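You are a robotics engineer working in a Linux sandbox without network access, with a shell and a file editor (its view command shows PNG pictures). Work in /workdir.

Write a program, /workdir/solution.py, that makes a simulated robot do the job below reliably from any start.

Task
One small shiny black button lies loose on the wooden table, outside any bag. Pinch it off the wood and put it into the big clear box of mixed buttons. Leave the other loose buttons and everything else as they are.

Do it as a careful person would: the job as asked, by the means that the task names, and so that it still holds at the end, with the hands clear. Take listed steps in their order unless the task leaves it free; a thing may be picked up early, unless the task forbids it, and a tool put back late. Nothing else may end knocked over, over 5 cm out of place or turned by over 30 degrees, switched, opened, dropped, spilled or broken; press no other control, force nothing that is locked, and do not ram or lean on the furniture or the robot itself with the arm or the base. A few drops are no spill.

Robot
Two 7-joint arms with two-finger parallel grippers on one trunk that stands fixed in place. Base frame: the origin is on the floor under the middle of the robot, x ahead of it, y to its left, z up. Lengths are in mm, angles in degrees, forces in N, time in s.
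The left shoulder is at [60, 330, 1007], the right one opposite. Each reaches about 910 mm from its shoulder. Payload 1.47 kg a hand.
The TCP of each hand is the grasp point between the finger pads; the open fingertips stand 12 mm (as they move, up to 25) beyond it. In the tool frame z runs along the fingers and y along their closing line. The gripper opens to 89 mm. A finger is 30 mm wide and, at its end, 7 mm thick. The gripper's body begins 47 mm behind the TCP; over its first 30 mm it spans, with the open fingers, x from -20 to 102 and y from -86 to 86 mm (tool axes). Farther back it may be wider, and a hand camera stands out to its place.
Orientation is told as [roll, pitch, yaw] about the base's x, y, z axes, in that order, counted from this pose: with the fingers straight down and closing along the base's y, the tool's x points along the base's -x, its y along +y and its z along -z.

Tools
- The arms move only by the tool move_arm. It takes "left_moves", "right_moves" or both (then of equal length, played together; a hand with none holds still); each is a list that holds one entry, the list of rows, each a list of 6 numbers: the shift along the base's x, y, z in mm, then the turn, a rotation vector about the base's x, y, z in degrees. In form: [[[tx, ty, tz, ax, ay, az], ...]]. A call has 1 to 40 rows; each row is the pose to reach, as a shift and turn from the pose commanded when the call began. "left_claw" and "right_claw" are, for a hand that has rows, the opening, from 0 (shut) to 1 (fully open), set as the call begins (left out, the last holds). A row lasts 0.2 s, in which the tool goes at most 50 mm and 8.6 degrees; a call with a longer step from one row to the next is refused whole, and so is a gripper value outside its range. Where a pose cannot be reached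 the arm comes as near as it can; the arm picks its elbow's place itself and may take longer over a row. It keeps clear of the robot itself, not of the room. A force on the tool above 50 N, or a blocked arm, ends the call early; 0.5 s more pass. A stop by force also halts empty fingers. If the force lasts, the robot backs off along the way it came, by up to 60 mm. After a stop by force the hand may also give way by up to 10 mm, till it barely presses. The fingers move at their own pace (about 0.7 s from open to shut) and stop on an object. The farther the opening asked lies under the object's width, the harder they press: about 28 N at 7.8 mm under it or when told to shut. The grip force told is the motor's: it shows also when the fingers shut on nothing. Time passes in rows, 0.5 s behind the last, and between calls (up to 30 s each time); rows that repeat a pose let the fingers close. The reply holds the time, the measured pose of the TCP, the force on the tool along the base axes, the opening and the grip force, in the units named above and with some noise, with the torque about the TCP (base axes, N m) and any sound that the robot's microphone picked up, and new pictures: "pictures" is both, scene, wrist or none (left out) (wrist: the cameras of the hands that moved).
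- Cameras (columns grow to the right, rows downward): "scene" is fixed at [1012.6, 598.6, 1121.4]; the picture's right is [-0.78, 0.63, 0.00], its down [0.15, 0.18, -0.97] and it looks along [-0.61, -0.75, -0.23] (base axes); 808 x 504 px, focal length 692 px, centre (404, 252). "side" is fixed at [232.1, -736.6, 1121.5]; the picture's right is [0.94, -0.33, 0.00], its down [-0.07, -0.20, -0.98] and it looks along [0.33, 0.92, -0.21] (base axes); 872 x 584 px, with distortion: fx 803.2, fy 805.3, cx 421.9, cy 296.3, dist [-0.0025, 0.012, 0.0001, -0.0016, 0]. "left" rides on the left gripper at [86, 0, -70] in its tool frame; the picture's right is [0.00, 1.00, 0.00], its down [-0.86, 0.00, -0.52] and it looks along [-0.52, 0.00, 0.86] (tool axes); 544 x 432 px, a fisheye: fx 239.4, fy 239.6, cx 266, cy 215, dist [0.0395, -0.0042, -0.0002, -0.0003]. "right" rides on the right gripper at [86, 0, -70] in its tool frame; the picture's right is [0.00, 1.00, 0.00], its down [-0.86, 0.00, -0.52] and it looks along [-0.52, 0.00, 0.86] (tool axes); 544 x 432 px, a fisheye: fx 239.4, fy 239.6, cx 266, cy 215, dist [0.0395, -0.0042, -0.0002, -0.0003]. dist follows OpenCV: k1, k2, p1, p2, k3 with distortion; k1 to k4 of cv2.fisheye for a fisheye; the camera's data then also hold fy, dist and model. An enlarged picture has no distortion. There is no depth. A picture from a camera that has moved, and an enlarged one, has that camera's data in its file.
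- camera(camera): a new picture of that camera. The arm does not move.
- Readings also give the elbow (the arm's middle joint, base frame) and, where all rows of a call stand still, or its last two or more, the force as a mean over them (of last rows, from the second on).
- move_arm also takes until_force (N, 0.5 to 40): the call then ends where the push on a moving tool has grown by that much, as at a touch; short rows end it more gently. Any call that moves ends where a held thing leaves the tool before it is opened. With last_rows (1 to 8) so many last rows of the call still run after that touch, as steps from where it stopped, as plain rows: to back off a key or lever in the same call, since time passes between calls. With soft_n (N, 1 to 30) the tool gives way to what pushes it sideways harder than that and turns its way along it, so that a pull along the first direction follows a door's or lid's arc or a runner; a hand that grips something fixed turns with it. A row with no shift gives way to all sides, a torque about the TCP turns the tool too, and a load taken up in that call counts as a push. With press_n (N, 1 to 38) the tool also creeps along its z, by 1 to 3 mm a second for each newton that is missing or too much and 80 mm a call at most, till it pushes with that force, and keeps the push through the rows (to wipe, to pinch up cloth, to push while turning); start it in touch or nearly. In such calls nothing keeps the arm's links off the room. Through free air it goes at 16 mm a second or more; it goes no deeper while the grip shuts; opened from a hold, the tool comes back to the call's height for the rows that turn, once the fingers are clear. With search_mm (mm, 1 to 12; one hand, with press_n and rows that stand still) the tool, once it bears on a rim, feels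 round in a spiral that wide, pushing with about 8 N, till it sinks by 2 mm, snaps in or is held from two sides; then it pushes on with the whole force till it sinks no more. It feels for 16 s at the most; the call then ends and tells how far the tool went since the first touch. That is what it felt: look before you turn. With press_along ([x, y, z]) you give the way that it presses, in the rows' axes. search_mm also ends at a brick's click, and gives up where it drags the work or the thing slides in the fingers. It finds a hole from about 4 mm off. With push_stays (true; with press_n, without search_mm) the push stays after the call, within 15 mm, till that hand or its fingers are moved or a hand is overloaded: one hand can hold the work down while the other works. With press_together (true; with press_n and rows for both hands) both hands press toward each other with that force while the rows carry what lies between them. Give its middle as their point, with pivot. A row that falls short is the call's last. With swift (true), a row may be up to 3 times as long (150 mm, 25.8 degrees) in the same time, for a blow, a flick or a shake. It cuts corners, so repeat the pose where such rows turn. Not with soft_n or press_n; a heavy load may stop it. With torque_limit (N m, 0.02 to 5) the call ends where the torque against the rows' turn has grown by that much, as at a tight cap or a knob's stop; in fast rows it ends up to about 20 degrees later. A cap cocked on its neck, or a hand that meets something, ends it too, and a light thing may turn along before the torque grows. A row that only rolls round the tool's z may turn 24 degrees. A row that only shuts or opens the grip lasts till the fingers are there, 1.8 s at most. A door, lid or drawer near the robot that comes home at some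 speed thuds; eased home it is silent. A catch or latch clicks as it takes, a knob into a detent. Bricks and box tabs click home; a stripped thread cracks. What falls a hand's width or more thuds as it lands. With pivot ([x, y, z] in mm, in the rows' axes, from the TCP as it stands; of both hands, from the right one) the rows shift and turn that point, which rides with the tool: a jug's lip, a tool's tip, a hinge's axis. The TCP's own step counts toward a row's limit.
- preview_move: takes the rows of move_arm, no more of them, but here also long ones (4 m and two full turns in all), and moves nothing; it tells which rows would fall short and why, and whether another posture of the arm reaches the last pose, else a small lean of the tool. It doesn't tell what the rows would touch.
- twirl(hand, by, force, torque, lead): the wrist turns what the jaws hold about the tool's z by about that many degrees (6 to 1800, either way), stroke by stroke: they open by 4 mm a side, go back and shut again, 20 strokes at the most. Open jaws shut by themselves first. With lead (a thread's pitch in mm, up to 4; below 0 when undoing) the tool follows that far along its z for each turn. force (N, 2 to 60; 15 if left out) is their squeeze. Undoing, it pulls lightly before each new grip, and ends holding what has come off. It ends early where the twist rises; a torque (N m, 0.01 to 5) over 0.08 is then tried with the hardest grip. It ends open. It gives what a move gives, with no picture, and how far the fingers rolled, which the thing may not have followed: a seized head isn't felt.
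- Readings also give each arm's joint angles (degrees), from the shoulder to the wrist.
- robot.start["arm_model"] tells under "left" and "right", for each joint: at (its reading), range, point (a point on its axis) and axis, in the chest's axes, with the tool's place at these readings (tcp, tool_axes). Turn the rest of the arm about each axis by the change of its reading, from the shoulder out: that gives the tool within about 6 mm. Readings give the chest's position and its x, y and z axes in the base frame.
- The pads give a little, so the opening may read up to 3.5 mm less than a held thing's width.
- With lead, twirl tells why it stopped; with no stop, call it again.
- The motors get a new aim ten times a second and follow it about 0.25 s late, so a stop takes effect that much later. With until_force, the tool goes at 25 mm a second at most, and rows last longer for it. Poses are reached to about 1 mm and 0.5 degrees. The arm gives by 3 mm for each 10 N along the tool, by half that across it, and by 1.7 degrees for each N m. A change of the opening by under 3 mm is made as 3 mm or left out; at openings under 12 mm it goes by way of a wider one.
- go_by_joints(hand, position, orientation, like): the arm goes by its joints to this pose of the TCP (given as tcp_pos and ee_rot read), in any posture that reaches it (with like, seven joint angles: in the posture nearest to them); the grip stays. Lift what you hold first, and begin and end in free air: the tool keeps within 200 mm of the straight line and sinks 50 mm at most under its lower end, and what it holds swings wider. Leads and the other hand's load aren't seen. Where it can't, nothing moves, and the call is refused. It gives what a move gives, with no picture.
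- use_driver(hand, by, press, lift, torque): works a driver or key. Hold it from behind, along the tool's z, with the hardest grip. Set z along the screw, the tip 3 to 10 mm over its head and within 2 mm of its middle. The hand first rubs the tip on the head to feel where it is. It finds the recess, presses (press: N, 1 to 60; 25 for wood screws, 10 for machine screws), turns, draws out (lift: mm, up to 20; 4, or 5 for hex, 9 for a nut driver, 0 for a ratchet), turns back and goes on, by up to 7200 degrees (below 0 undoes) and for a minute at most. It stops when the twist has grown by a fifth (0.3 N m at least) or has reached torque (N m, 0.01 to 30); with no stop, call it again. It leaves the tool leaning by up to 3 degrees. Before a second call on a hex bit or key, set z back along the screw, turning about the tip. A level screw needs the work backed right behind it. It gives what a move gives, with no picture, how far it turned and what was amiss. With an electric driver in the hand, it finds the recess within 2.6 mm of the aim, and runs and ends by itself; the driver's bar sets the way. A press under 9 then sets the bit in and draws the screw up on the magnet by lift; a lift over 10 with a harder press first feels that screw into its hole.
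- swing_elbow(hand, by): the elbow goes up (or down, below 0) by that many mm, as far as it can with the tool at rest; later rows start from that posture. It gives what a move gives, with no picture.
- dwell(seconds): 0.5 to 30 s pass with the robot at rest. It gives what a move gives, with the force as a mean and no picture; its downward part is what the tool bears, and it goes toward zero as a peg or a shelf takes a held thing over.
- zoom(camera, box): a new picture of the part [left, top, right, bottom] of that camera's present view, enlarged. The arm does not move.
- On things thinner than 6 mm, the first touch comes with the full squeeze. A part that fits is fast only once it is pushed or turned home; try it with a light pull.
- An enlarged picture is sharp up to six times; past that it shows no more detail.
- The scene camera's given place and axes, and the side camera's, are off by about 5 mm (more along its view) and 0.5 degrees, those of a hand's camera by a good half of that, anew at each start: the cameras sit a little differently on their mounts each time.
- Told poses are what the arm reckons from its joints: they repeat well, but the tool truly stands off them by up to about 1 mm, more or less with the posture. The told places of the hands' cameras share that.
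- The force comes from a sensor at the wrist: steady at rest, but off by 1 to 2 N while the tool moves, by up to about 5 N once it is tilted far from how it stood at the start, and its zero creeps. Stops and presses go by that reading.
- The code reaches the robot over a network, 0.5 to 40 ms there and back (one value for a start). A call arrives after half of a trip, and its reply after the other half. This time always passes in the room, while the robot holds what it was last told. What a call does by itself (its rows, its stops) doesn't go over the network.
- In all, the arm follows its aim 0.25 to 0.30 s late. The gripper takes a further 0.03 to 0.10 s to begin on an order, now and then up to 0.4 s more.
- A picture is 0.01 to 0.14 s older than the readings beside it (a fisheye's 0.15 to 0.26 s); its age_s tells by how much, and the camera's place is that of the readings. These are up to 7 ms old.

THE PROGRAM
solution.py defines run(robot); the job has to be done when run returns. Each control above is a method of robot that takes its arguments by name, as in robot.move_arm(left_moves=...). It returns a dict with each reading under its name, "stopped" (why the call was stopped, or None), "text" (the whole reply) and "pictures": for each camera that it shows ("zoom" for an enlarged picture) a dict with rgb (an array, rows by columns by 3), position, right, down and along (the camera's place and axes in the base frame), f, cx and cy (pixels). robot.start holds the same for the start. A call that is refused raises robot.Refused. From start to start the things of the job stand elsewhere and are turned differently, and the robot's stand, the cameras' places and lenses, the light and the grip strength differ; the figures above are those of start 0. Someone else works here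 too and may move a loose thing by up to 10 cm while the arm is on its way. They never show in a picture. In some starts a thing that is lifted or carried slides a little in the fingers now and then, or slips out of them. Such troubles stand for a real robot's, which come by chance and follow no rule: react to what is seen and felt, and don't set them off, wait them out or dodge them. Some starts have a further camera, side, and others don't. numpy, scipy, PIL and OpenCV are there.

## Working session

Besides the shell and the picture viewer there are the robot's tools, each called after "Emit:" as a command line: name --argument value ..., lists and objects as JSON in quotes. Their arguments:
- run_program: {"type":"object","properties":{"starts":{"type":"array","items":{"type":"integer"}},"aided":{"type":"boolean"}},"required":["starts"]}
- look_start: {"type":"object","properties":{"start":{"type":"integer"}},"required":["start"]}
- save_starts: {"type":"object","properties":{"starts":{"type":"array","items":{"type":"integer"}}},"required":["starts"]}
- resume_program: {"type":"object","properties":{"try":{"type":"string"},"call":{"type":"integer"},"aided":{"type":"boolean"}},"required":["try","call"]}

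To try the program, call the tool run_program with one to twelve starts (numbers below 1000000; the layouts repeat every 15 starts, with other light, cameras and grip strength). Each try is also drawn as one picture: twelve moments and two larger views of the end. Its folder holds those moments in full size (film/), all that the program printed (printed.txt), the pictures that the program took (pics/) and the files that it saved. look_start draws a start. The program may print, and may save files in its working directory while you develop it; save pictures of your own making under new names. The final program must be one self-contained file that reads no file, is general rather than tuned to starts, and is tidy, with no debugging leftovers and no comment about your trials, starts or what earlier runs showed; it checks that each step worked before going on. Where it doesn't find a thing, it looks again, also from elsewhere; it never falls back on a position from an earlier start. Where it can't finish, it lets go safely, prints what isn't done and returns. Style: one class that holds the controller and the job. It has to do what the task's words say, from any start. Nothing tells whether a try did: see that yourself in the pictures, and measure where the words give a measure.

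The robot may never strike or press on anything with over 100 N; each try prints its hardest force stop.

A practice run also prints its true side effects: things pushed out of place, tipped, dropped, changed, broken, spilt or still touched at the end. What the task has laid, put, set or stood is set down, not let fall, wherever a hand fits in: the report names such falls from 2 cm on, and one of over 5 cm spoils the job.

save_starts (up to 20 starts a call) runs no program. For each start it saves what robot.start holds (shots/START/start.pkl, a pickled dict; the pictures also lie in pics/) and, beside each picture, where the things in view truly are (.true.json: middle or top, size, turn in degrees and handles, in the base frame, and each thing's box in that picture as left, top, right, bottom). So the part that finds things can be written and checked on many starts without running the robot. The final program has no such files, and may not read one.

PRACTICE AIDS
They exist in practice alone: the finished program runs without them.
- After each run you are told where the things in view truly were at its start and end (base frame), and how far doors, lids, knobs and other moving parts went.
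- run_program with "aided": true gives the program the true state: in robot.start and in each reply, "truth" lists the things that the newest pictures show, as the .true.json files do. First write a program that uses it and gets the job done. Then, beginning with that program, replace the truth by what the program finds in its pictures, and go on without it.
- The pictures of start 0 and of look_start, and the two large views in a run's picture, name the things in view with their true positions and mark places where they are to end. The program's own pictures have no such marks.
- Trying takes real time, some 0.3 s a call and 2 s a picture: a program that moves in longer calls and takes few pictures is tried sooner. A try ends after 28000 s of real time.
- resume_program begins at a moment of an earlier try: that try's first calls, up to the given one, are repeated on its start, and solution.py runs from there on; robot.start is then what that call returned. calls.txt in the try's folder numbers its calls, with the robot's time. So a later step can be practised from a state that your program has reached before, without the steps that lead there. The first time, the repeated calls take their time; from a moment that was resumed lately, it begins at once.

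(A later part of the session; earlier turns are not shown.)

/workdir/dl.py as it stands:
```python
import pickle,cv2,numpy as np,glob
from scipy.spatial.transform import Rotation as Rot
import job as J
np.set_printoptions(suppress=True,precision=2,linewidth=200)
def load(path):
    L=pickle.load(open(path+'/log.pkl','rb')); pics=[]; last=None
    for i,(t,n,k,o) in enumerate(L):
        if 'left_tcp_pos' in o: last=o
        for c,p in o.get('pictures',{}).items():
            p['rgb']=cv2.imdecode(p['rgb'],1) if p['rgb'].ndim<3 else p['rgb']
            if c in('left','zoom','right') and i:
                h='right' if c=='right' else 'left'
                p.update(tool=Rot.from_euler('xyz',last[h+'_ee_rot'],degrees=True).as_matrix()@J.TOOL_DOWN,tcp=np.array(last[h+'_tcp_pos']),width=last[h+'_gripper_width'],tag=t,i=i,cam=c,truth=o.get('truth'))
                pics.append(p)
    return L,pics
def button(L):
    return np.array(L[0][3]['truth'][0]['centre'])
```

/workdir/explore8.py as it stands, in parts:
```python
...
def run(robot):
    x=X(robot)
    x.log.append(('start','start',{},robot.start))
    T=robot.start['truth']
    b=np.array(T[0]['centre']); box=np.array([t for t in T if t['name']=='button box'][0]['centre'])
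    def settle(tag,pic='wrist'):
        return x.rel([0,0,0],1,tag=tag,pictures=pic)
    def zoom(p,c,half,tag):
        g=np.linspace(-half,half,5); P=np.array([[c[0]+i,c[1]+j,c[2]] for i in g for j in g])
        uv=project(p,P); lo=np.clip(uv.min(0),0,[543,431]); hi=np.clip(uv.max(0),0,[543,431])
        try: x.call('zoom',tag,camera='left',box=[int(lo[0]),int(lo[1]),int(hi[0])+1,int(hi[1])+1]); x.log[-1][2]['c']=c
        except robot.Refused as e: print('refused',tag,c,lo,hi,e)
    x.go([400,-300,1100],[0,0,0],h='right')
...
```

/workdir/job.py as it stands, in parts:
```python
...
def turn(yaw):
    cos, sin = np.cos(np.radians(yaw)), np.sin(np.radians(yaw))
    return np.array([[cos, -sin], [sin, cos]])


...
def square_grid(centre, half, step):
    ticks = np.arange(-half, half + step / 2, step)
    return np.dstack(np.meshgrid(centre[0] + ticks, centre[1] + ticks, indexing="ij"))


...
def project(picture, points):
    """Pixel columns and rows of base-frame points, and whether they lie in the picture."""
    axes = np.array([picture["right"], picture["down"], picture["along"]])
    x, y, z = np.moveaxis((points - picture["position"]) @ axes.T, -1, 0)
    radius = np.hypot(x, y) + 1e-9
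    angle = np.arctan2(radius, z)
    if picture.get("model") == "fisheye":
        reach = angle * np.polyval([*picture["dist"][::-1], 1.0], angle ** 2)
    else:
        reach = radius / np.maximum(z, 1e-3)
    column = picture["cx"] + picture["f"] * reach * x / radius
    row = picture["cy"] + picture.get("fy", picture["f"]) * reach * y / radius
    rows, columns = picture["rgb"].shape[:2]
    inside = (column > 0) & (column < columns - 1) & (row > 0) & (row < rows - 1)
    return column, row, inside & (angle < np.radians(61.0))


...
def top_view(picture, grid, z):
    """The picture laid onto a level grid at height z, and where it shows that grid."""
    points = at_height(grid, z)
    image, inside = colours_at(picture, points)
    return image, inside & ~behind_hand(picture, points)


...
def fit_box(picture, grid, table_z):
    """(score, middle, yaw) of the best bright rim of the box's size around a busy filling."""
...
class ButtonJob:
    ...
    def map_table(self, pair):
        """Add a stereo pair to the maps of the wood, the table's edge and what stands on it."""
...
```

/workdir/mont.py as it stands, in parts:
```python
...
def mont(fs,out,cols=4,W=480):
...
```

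View /workdir/v/m.png

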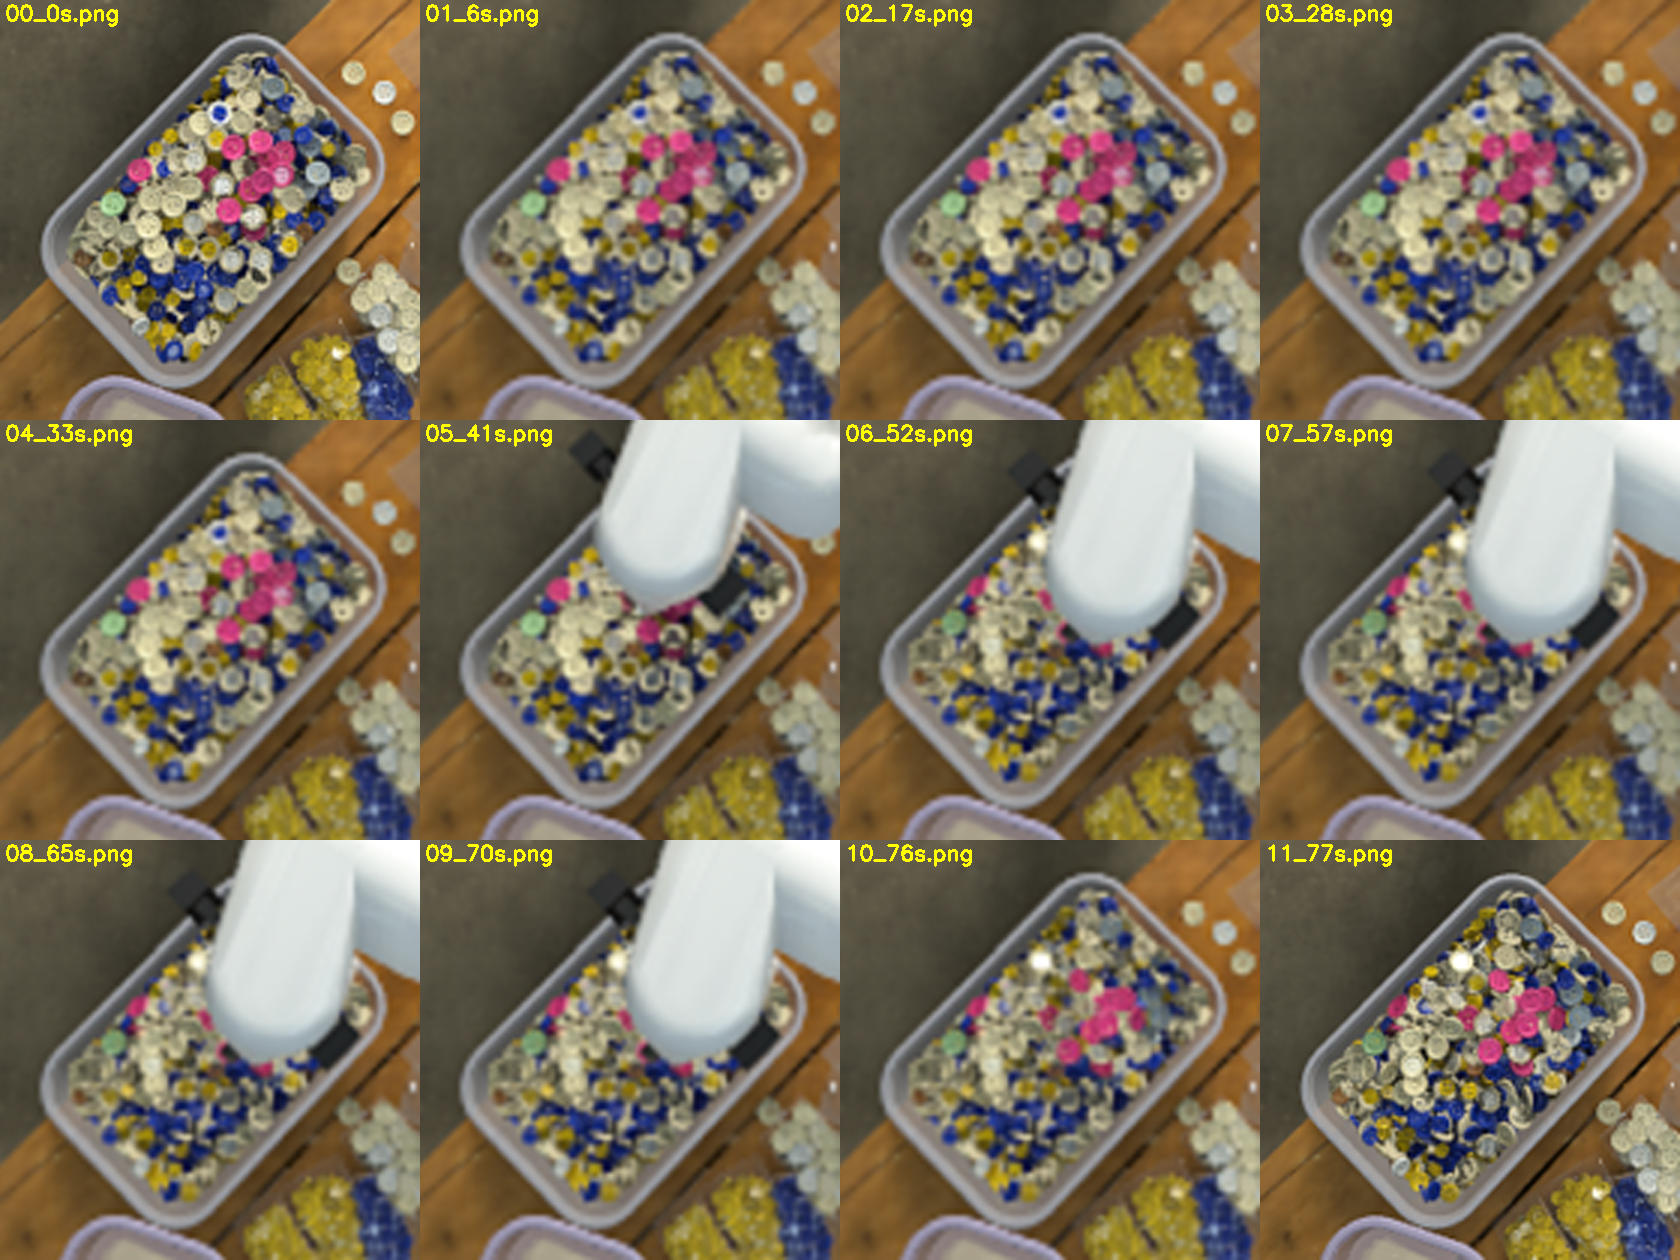

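```bash
cd /workdir; cat > hd.py <<'E'
from dl import *; from mont import mont
import sys
ims=[]
for r in sys.argv[1:]:
    L,P=load('runs/'+r)
    box=np.array([t for t in L[0][3]['truth'] if t['name']=='button box'][0]['centre'])
    F=[p for p in P if p['cam']=='left']
    b=F[-1]; a=min(F[:3],key=lambda p:np.linalg.norm(p['position']-b['position']))
    g=(J.square_grid((0,0),150,.7)@J.turn(-44).T+box[:2])[:,55:-55]
    A,B=[J.top_view(p,g,790)[0].astype(np.uint8)[::-1,::-1,::-1].copy() for p in (a,b)]
    d=cv2.absdiff(A,B); print(r,d[70:-70,60:-60].mean().round(1))
    im=np.hstack([A,B,cv2.add(d,d)]); cv2.putText(im,r,(5,20),0,.7,(0,255,255),2); ims.append(im)
while len(ims)%2: ims.append(ims[0]*0)
cv2.imwrite('v/m.png',np.vstack([np.hstack(ims[i:i+2]) for i in range(0,len(ims),2)]))
E
python3 hd.py 010_start4 010_start1 011_start22 011_start9 011_start25 011_start28
```

```text
010_start4 34.6
010_start1 32.3
011_start22 37.5
011_start9 47.5
011_start25 47.8
011_start28 35.2
```

View /workdir/v/m.png

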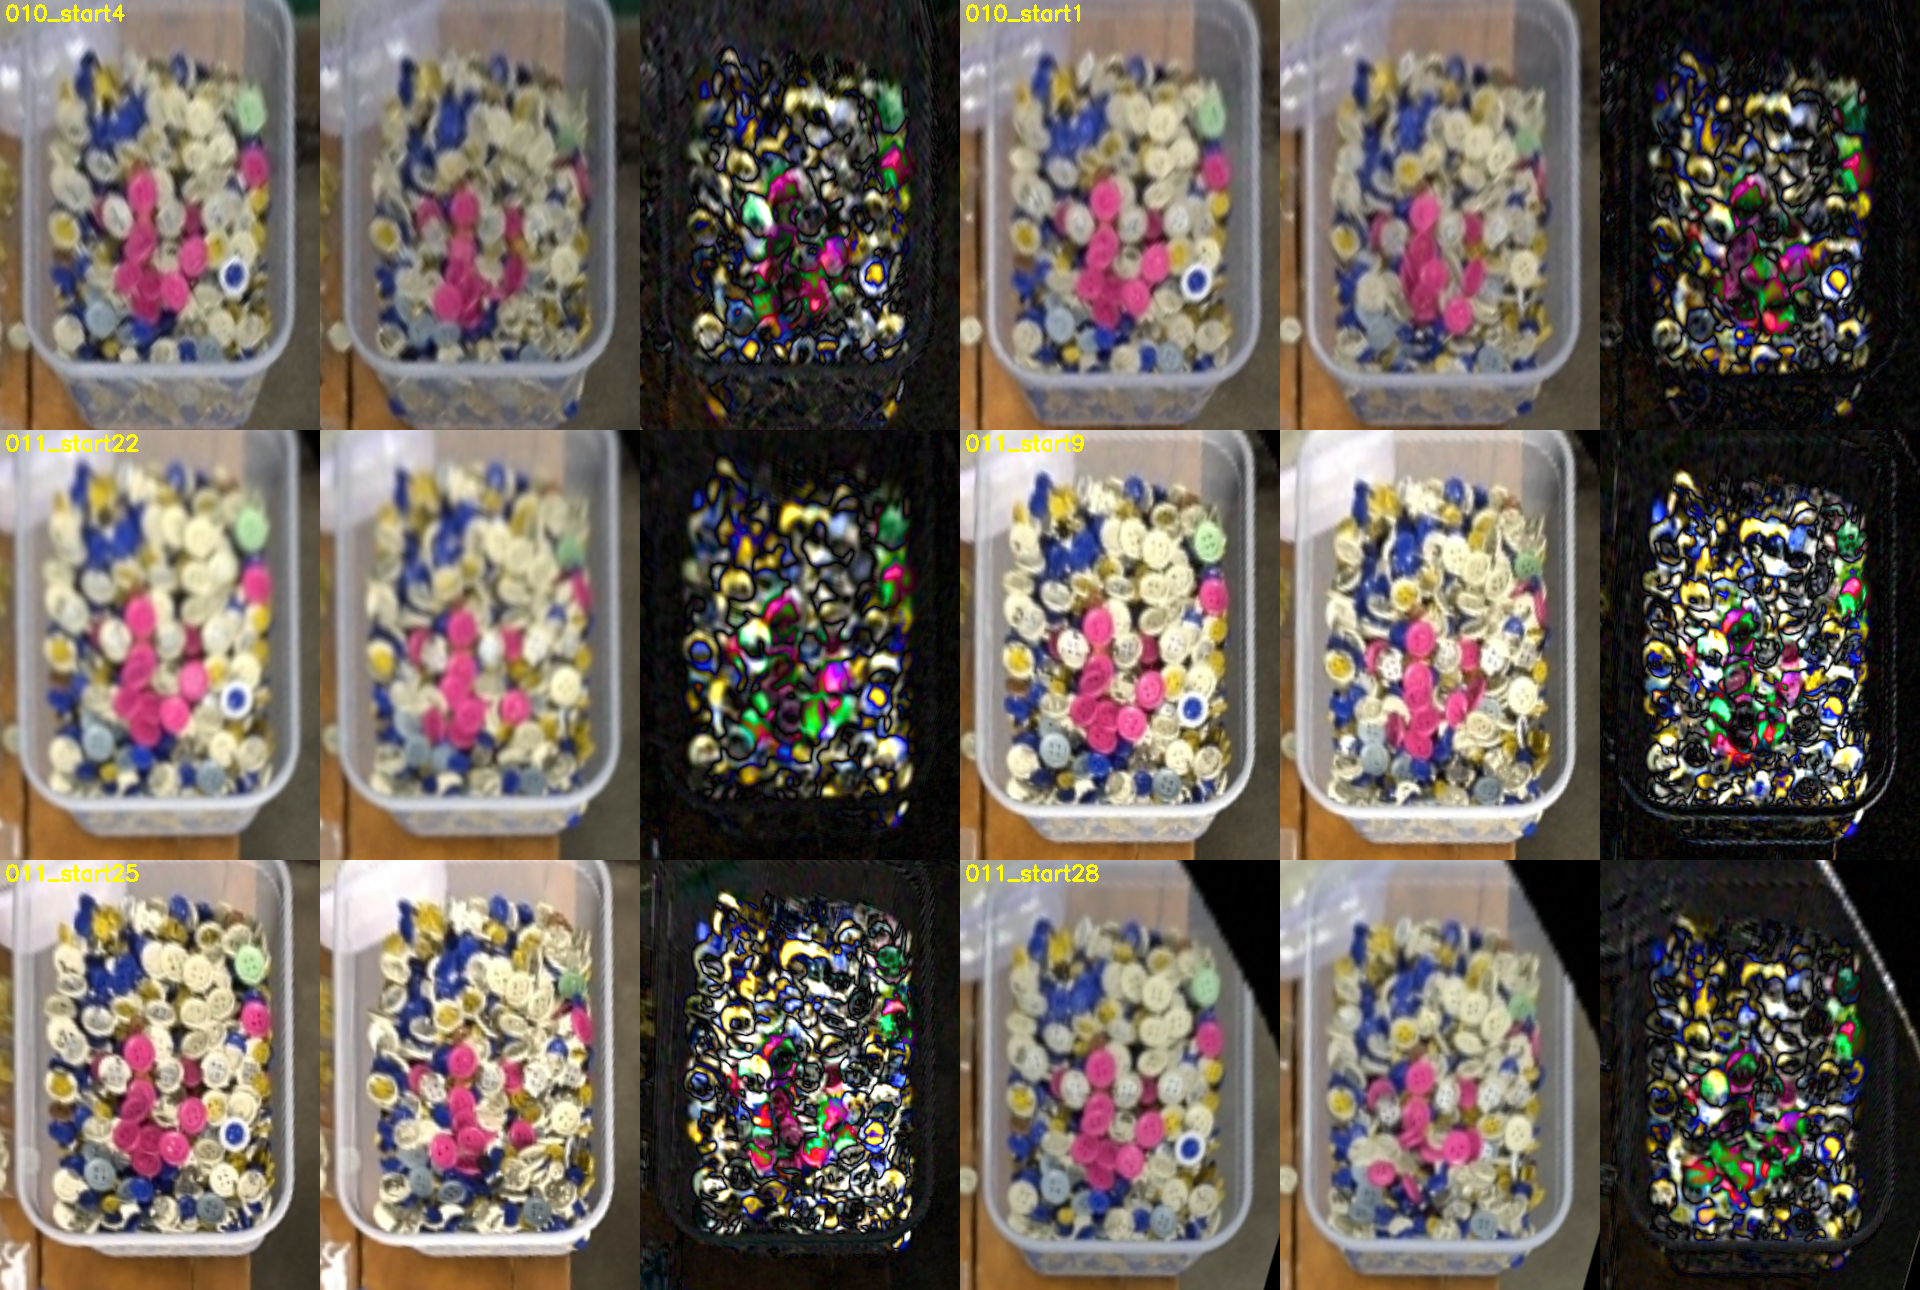

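```bash
cd /workdir; python3 - <<'E'
from dl import *; from mont import mont
for r in sorted(glob.glob('runs/01[01]_*')):
    L=pickle.load(open(r+'/log.pkl','rb'))
    for i,(t,n,k,o) in enumerate(L):
        ex=[l for l in o['text'].split('\n') if any(w in l for w in ('sound','thud','heard','click','microph'))]
        if ex: print(r,i,t,ex)
L,P=load('runs/011_start22')
print(L[31][3]['text'][:700]); print(list(L[31][3].keys()))
F=[p for p in P if p['cam']=='left']
a,b=F[1],F[-1]
A,B=a['rgb'][...,::-1].copy(),b['rgb'][...,::-1].copy()
d=cv2.absdiff(cv2.GaussianBlur(A,(0,0),1),cv2.GaussianBlur(B,(0,0),1))
Z=[p['rgb'][...,::-1].copy() for p in P if 'watch' in p['tag']]
mont([B,cv2.multiply(d,(4,4,4,4)),Z[0],Z[1]],'v/m.png',2,800)
E
```

```text
time_s: 45.0
left_tcp_pos: [666.3, -24.2, 805.1]
left_ee_rot: [0.1, -0.1, 45.0]
left_contact_force: [-0.1, 0.5, 1.5]
left_wrist_torque: [-0.07, -0.01, -0.01]
left_gripper_width: 11.9
left_gripper_force: 27.6
left_joint angles: [27.2, 60.1, 6.4, 52.1, -6.2, 68.2, -102.2]
left_elbow: [306.1, 197.0, 1108.2]
right_tcp_pos: [619.6, -350.2, 1099.8]
right_ee_rot: [-0.1, -0.1, 4.9]
right_contact_force: [-0.2, 0.1, 0.0]
right_wrist_torque: [-0.02, -0.02, 0.0]
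right_gripper_width: 23.5
right_gripper_force: 0.1
right_joint angles: [132.9, -59.6, -72.6, 67.0, -66.2, 115.8, -154.7]
right_elbow: [262.9, -475.1, 1168.9]
left joints allow a turn about the tool's z of: [80.0, -290.0]
chest position: [0.1, -0
['stopped', 'text', 'time_s', 'left_tcp_pos', 'left_ee_rot', 'left_contact_force', 'left_wrist_torque', 'left_gripper_width', 'left_gripper_force', 'left_joint angles', 'left_elbow', 'right_tcp_pos', 'right_ee_rot', 'right_contact_force', 'right_wrist_torque', 'right_gripper_width', 'right_gripper_force', 'right_joint angles', 'right_elbow', "left joints allow a turn about the tool's z of", 'chest position', 'chest axes', 'stopped in row 15 (left hand)', 'truth', 'pictures']
```

View /workdir/v/m.png

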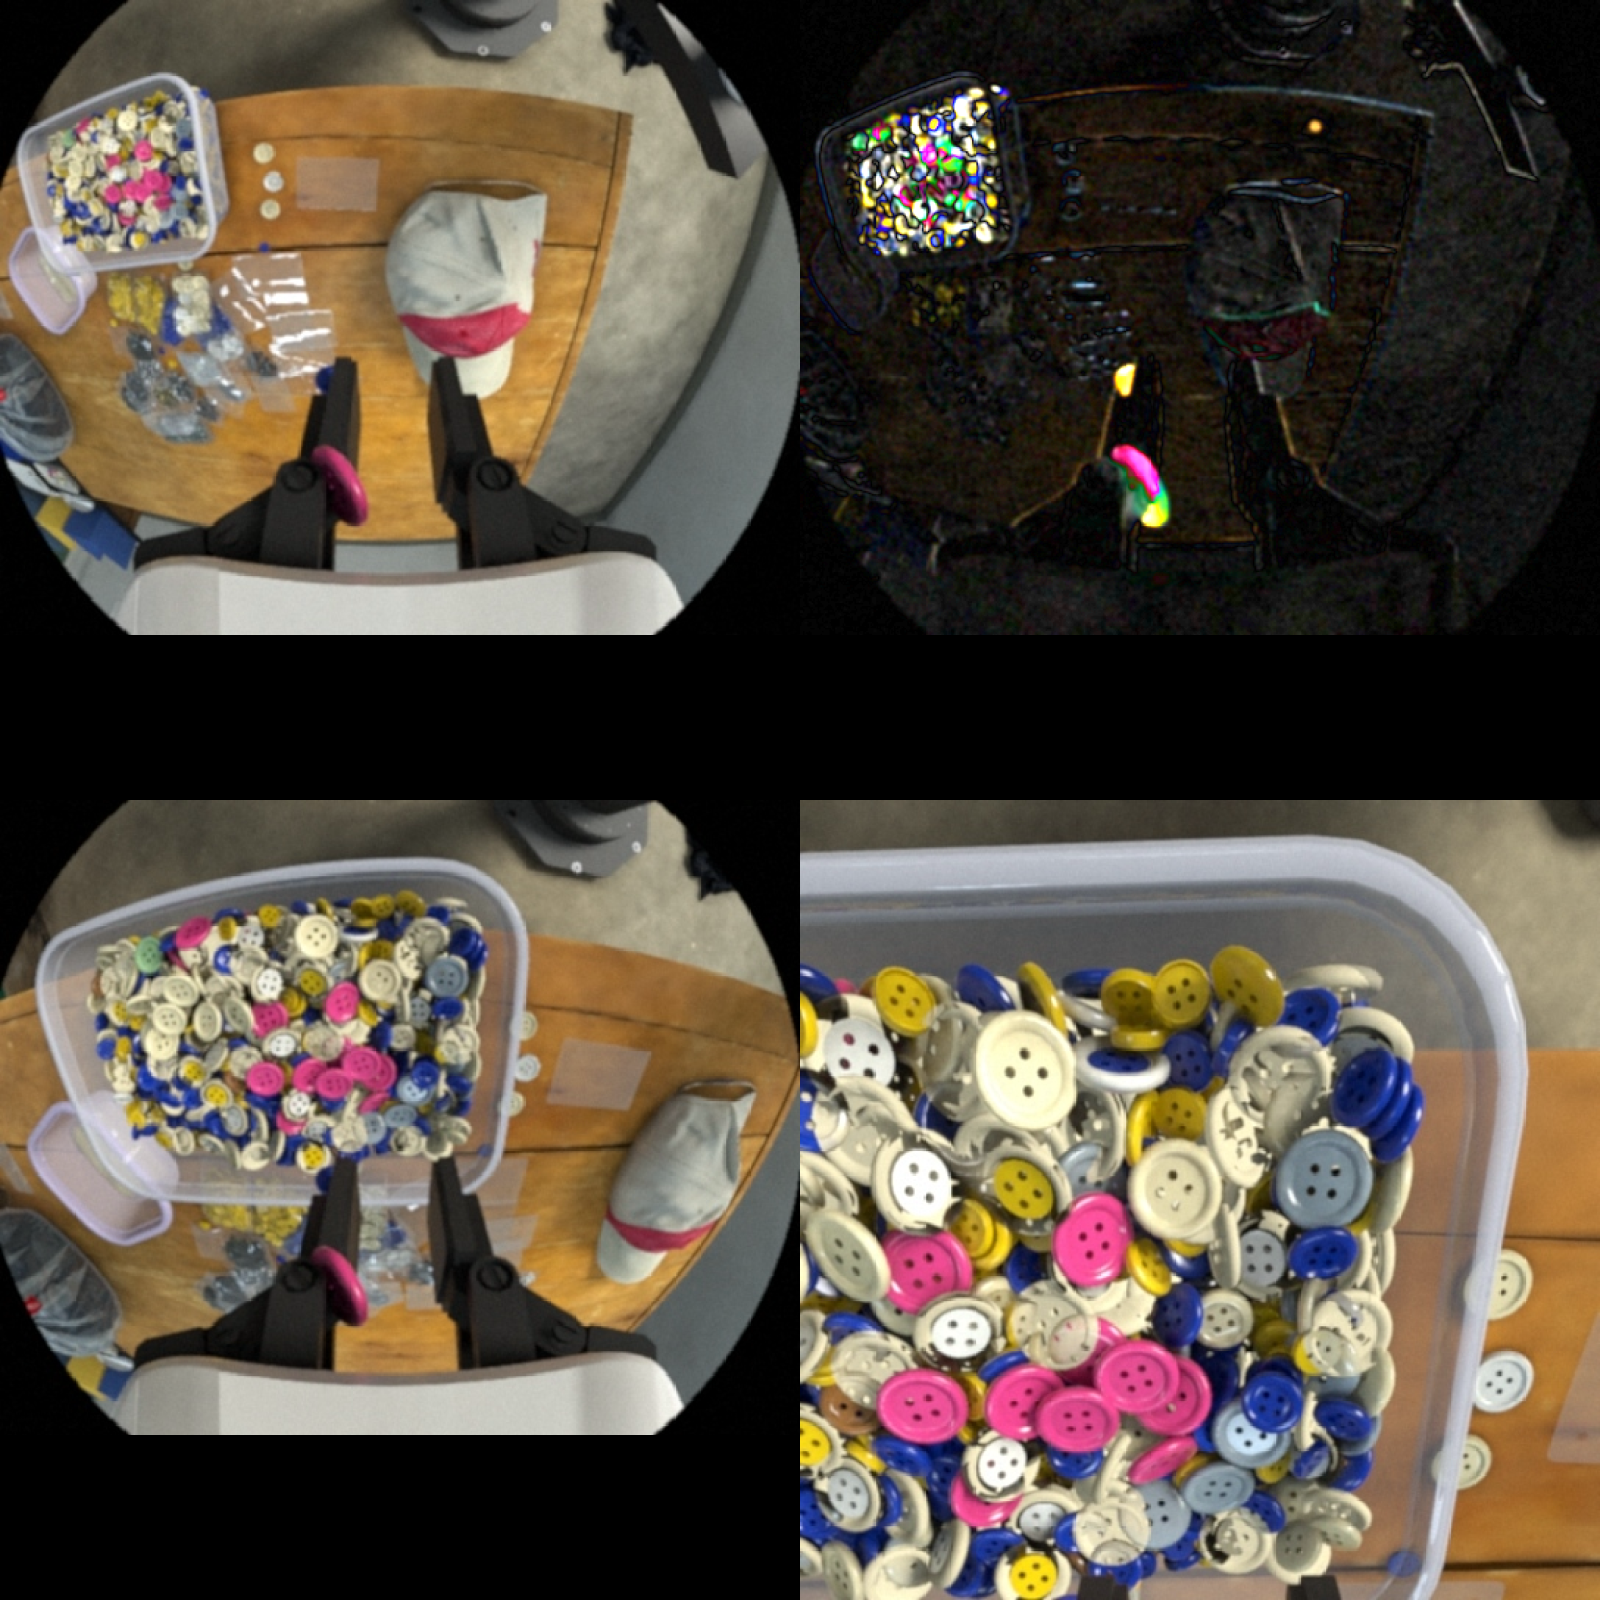

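```bash
cd /workdir; cat > t9.py <<'E'
from dl import *
import sys,types
for r in sorted(glob.glob(sys.argv[1])):
    L,P=load(r)
    j=J.ButtonJob(types.SimpleNamespace(start=L[0][3]))
    pair=[p for p in P if p['cam']=='left'][:2]; j.map_table(pair)
    box=np.array([t for t in L[0][3]['truth'] if t['name']=='button box'][0]['centre'])
    f=[J.fit_box(p,j.map,j.table_z) for p in pair]+[J.fit_box(p,j.map,740) for p in P if p['cam']=='right'][:1]
    out=[]
    for c in ((-71,9),(-71,-9),(-50,0),(0,0)):
        spot=box[:2]+J.turn(-44)@c; m=np.linalg.norm(j.map-spot,axis=-1)<22
        out.append(np.nanpercentile(j.relief[m],[50,90]))
    tr=[(t['centre']-box*[1,1,0])@np.array([[.719,.695,0],[-.695,.719,0],[0,0,1]]) for p in P if 'watch' in p['tag'] and p['cam']=='left' for t in p['truth'] if t['name']=='small button' and t['centre'][2]>750]
    print(r[5:],j.table_z,'box',[(round(float(s),2),*((m-box[:2])@J.turn(-44)).round().astype(int).tolist()) for s,m,y in f],'heap',np.array(out).astype(int).tolist())
    print('     ',np.array(tr).round().astype(int).tolist())
E
python3 t9.py 'runs/011_*'
```

```text
011_start10 741.0 box [(0.68, -3, 3), (0.72, -9, 1), (0.79, -5, -3)] heap [[52, 60], [56, 60], [60, 60], [60, 64]]
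      [[-80, -6, 784], [-80, -6, 784], [-80, -6, 784], [-80, -6, 784], [-80, -6, 784], [-80, -6, 784]]
011_start19 747.0 box [(0.44, -3, 16), (0.55, -6, -3), (0.71, 3, -3)] heap [[52, 56], [52, 56], [60, 64], [60, 64]]
      [[-68, 16, 773], [-68, 16, 773], [-65, 21, 772], [-65, 21, 772], [-65, 22, 772], [-65, 21, 772]]
011_start22 744.0 box [(0.48, -1, 1), (0.55, -1, 1), (0.7, 5, -9)] heap [[56, 64], [56, 64], [64, 64], [64, 68]]
      [[-72, -10, 778], [-72, -10, 777], [-72, -10, 778], [-73, -11, 777], [-73, -11, 778], [-73, -11, 778]]
011_start25 741.0 box [(0.8, 1, -1), (0.74, 1, -1), (0.75, -7, -1)] heap [[56, 60], [56, 60], [60, 64], [64, 68]]
      [[-65, 0, 791], [-66, -1, 791], [-66, -1, 791], [-66, 0, 791], [-66, 0, 791], [-67, -1, 791]]
011_start28 735.0 box [(0.32, -65, 70), (0.43, -6, 5), (0.69, -4, -10)] heap [[52, 60], [48, 52], [60, 64], [60, 64]]
      [[-82, 3, 784], [-82, 3, 784], [-82, 3, 784], [-82, 3, 784], [-82, 3, 784], [-87, 4, 785]]
011_start9 747.0 box [(0.48, -8, 4), (0.56, -10, 2), (0.8, -1, 1)] heap [[52, 60], [52, 60], [60, 60], [60, 60]]
      [[-76, -22, 782], [-76, -22, 781], [-76, -22, 781], [-76, -22, 781], [-76, -22, 781], [-76, -22, 781]]
```

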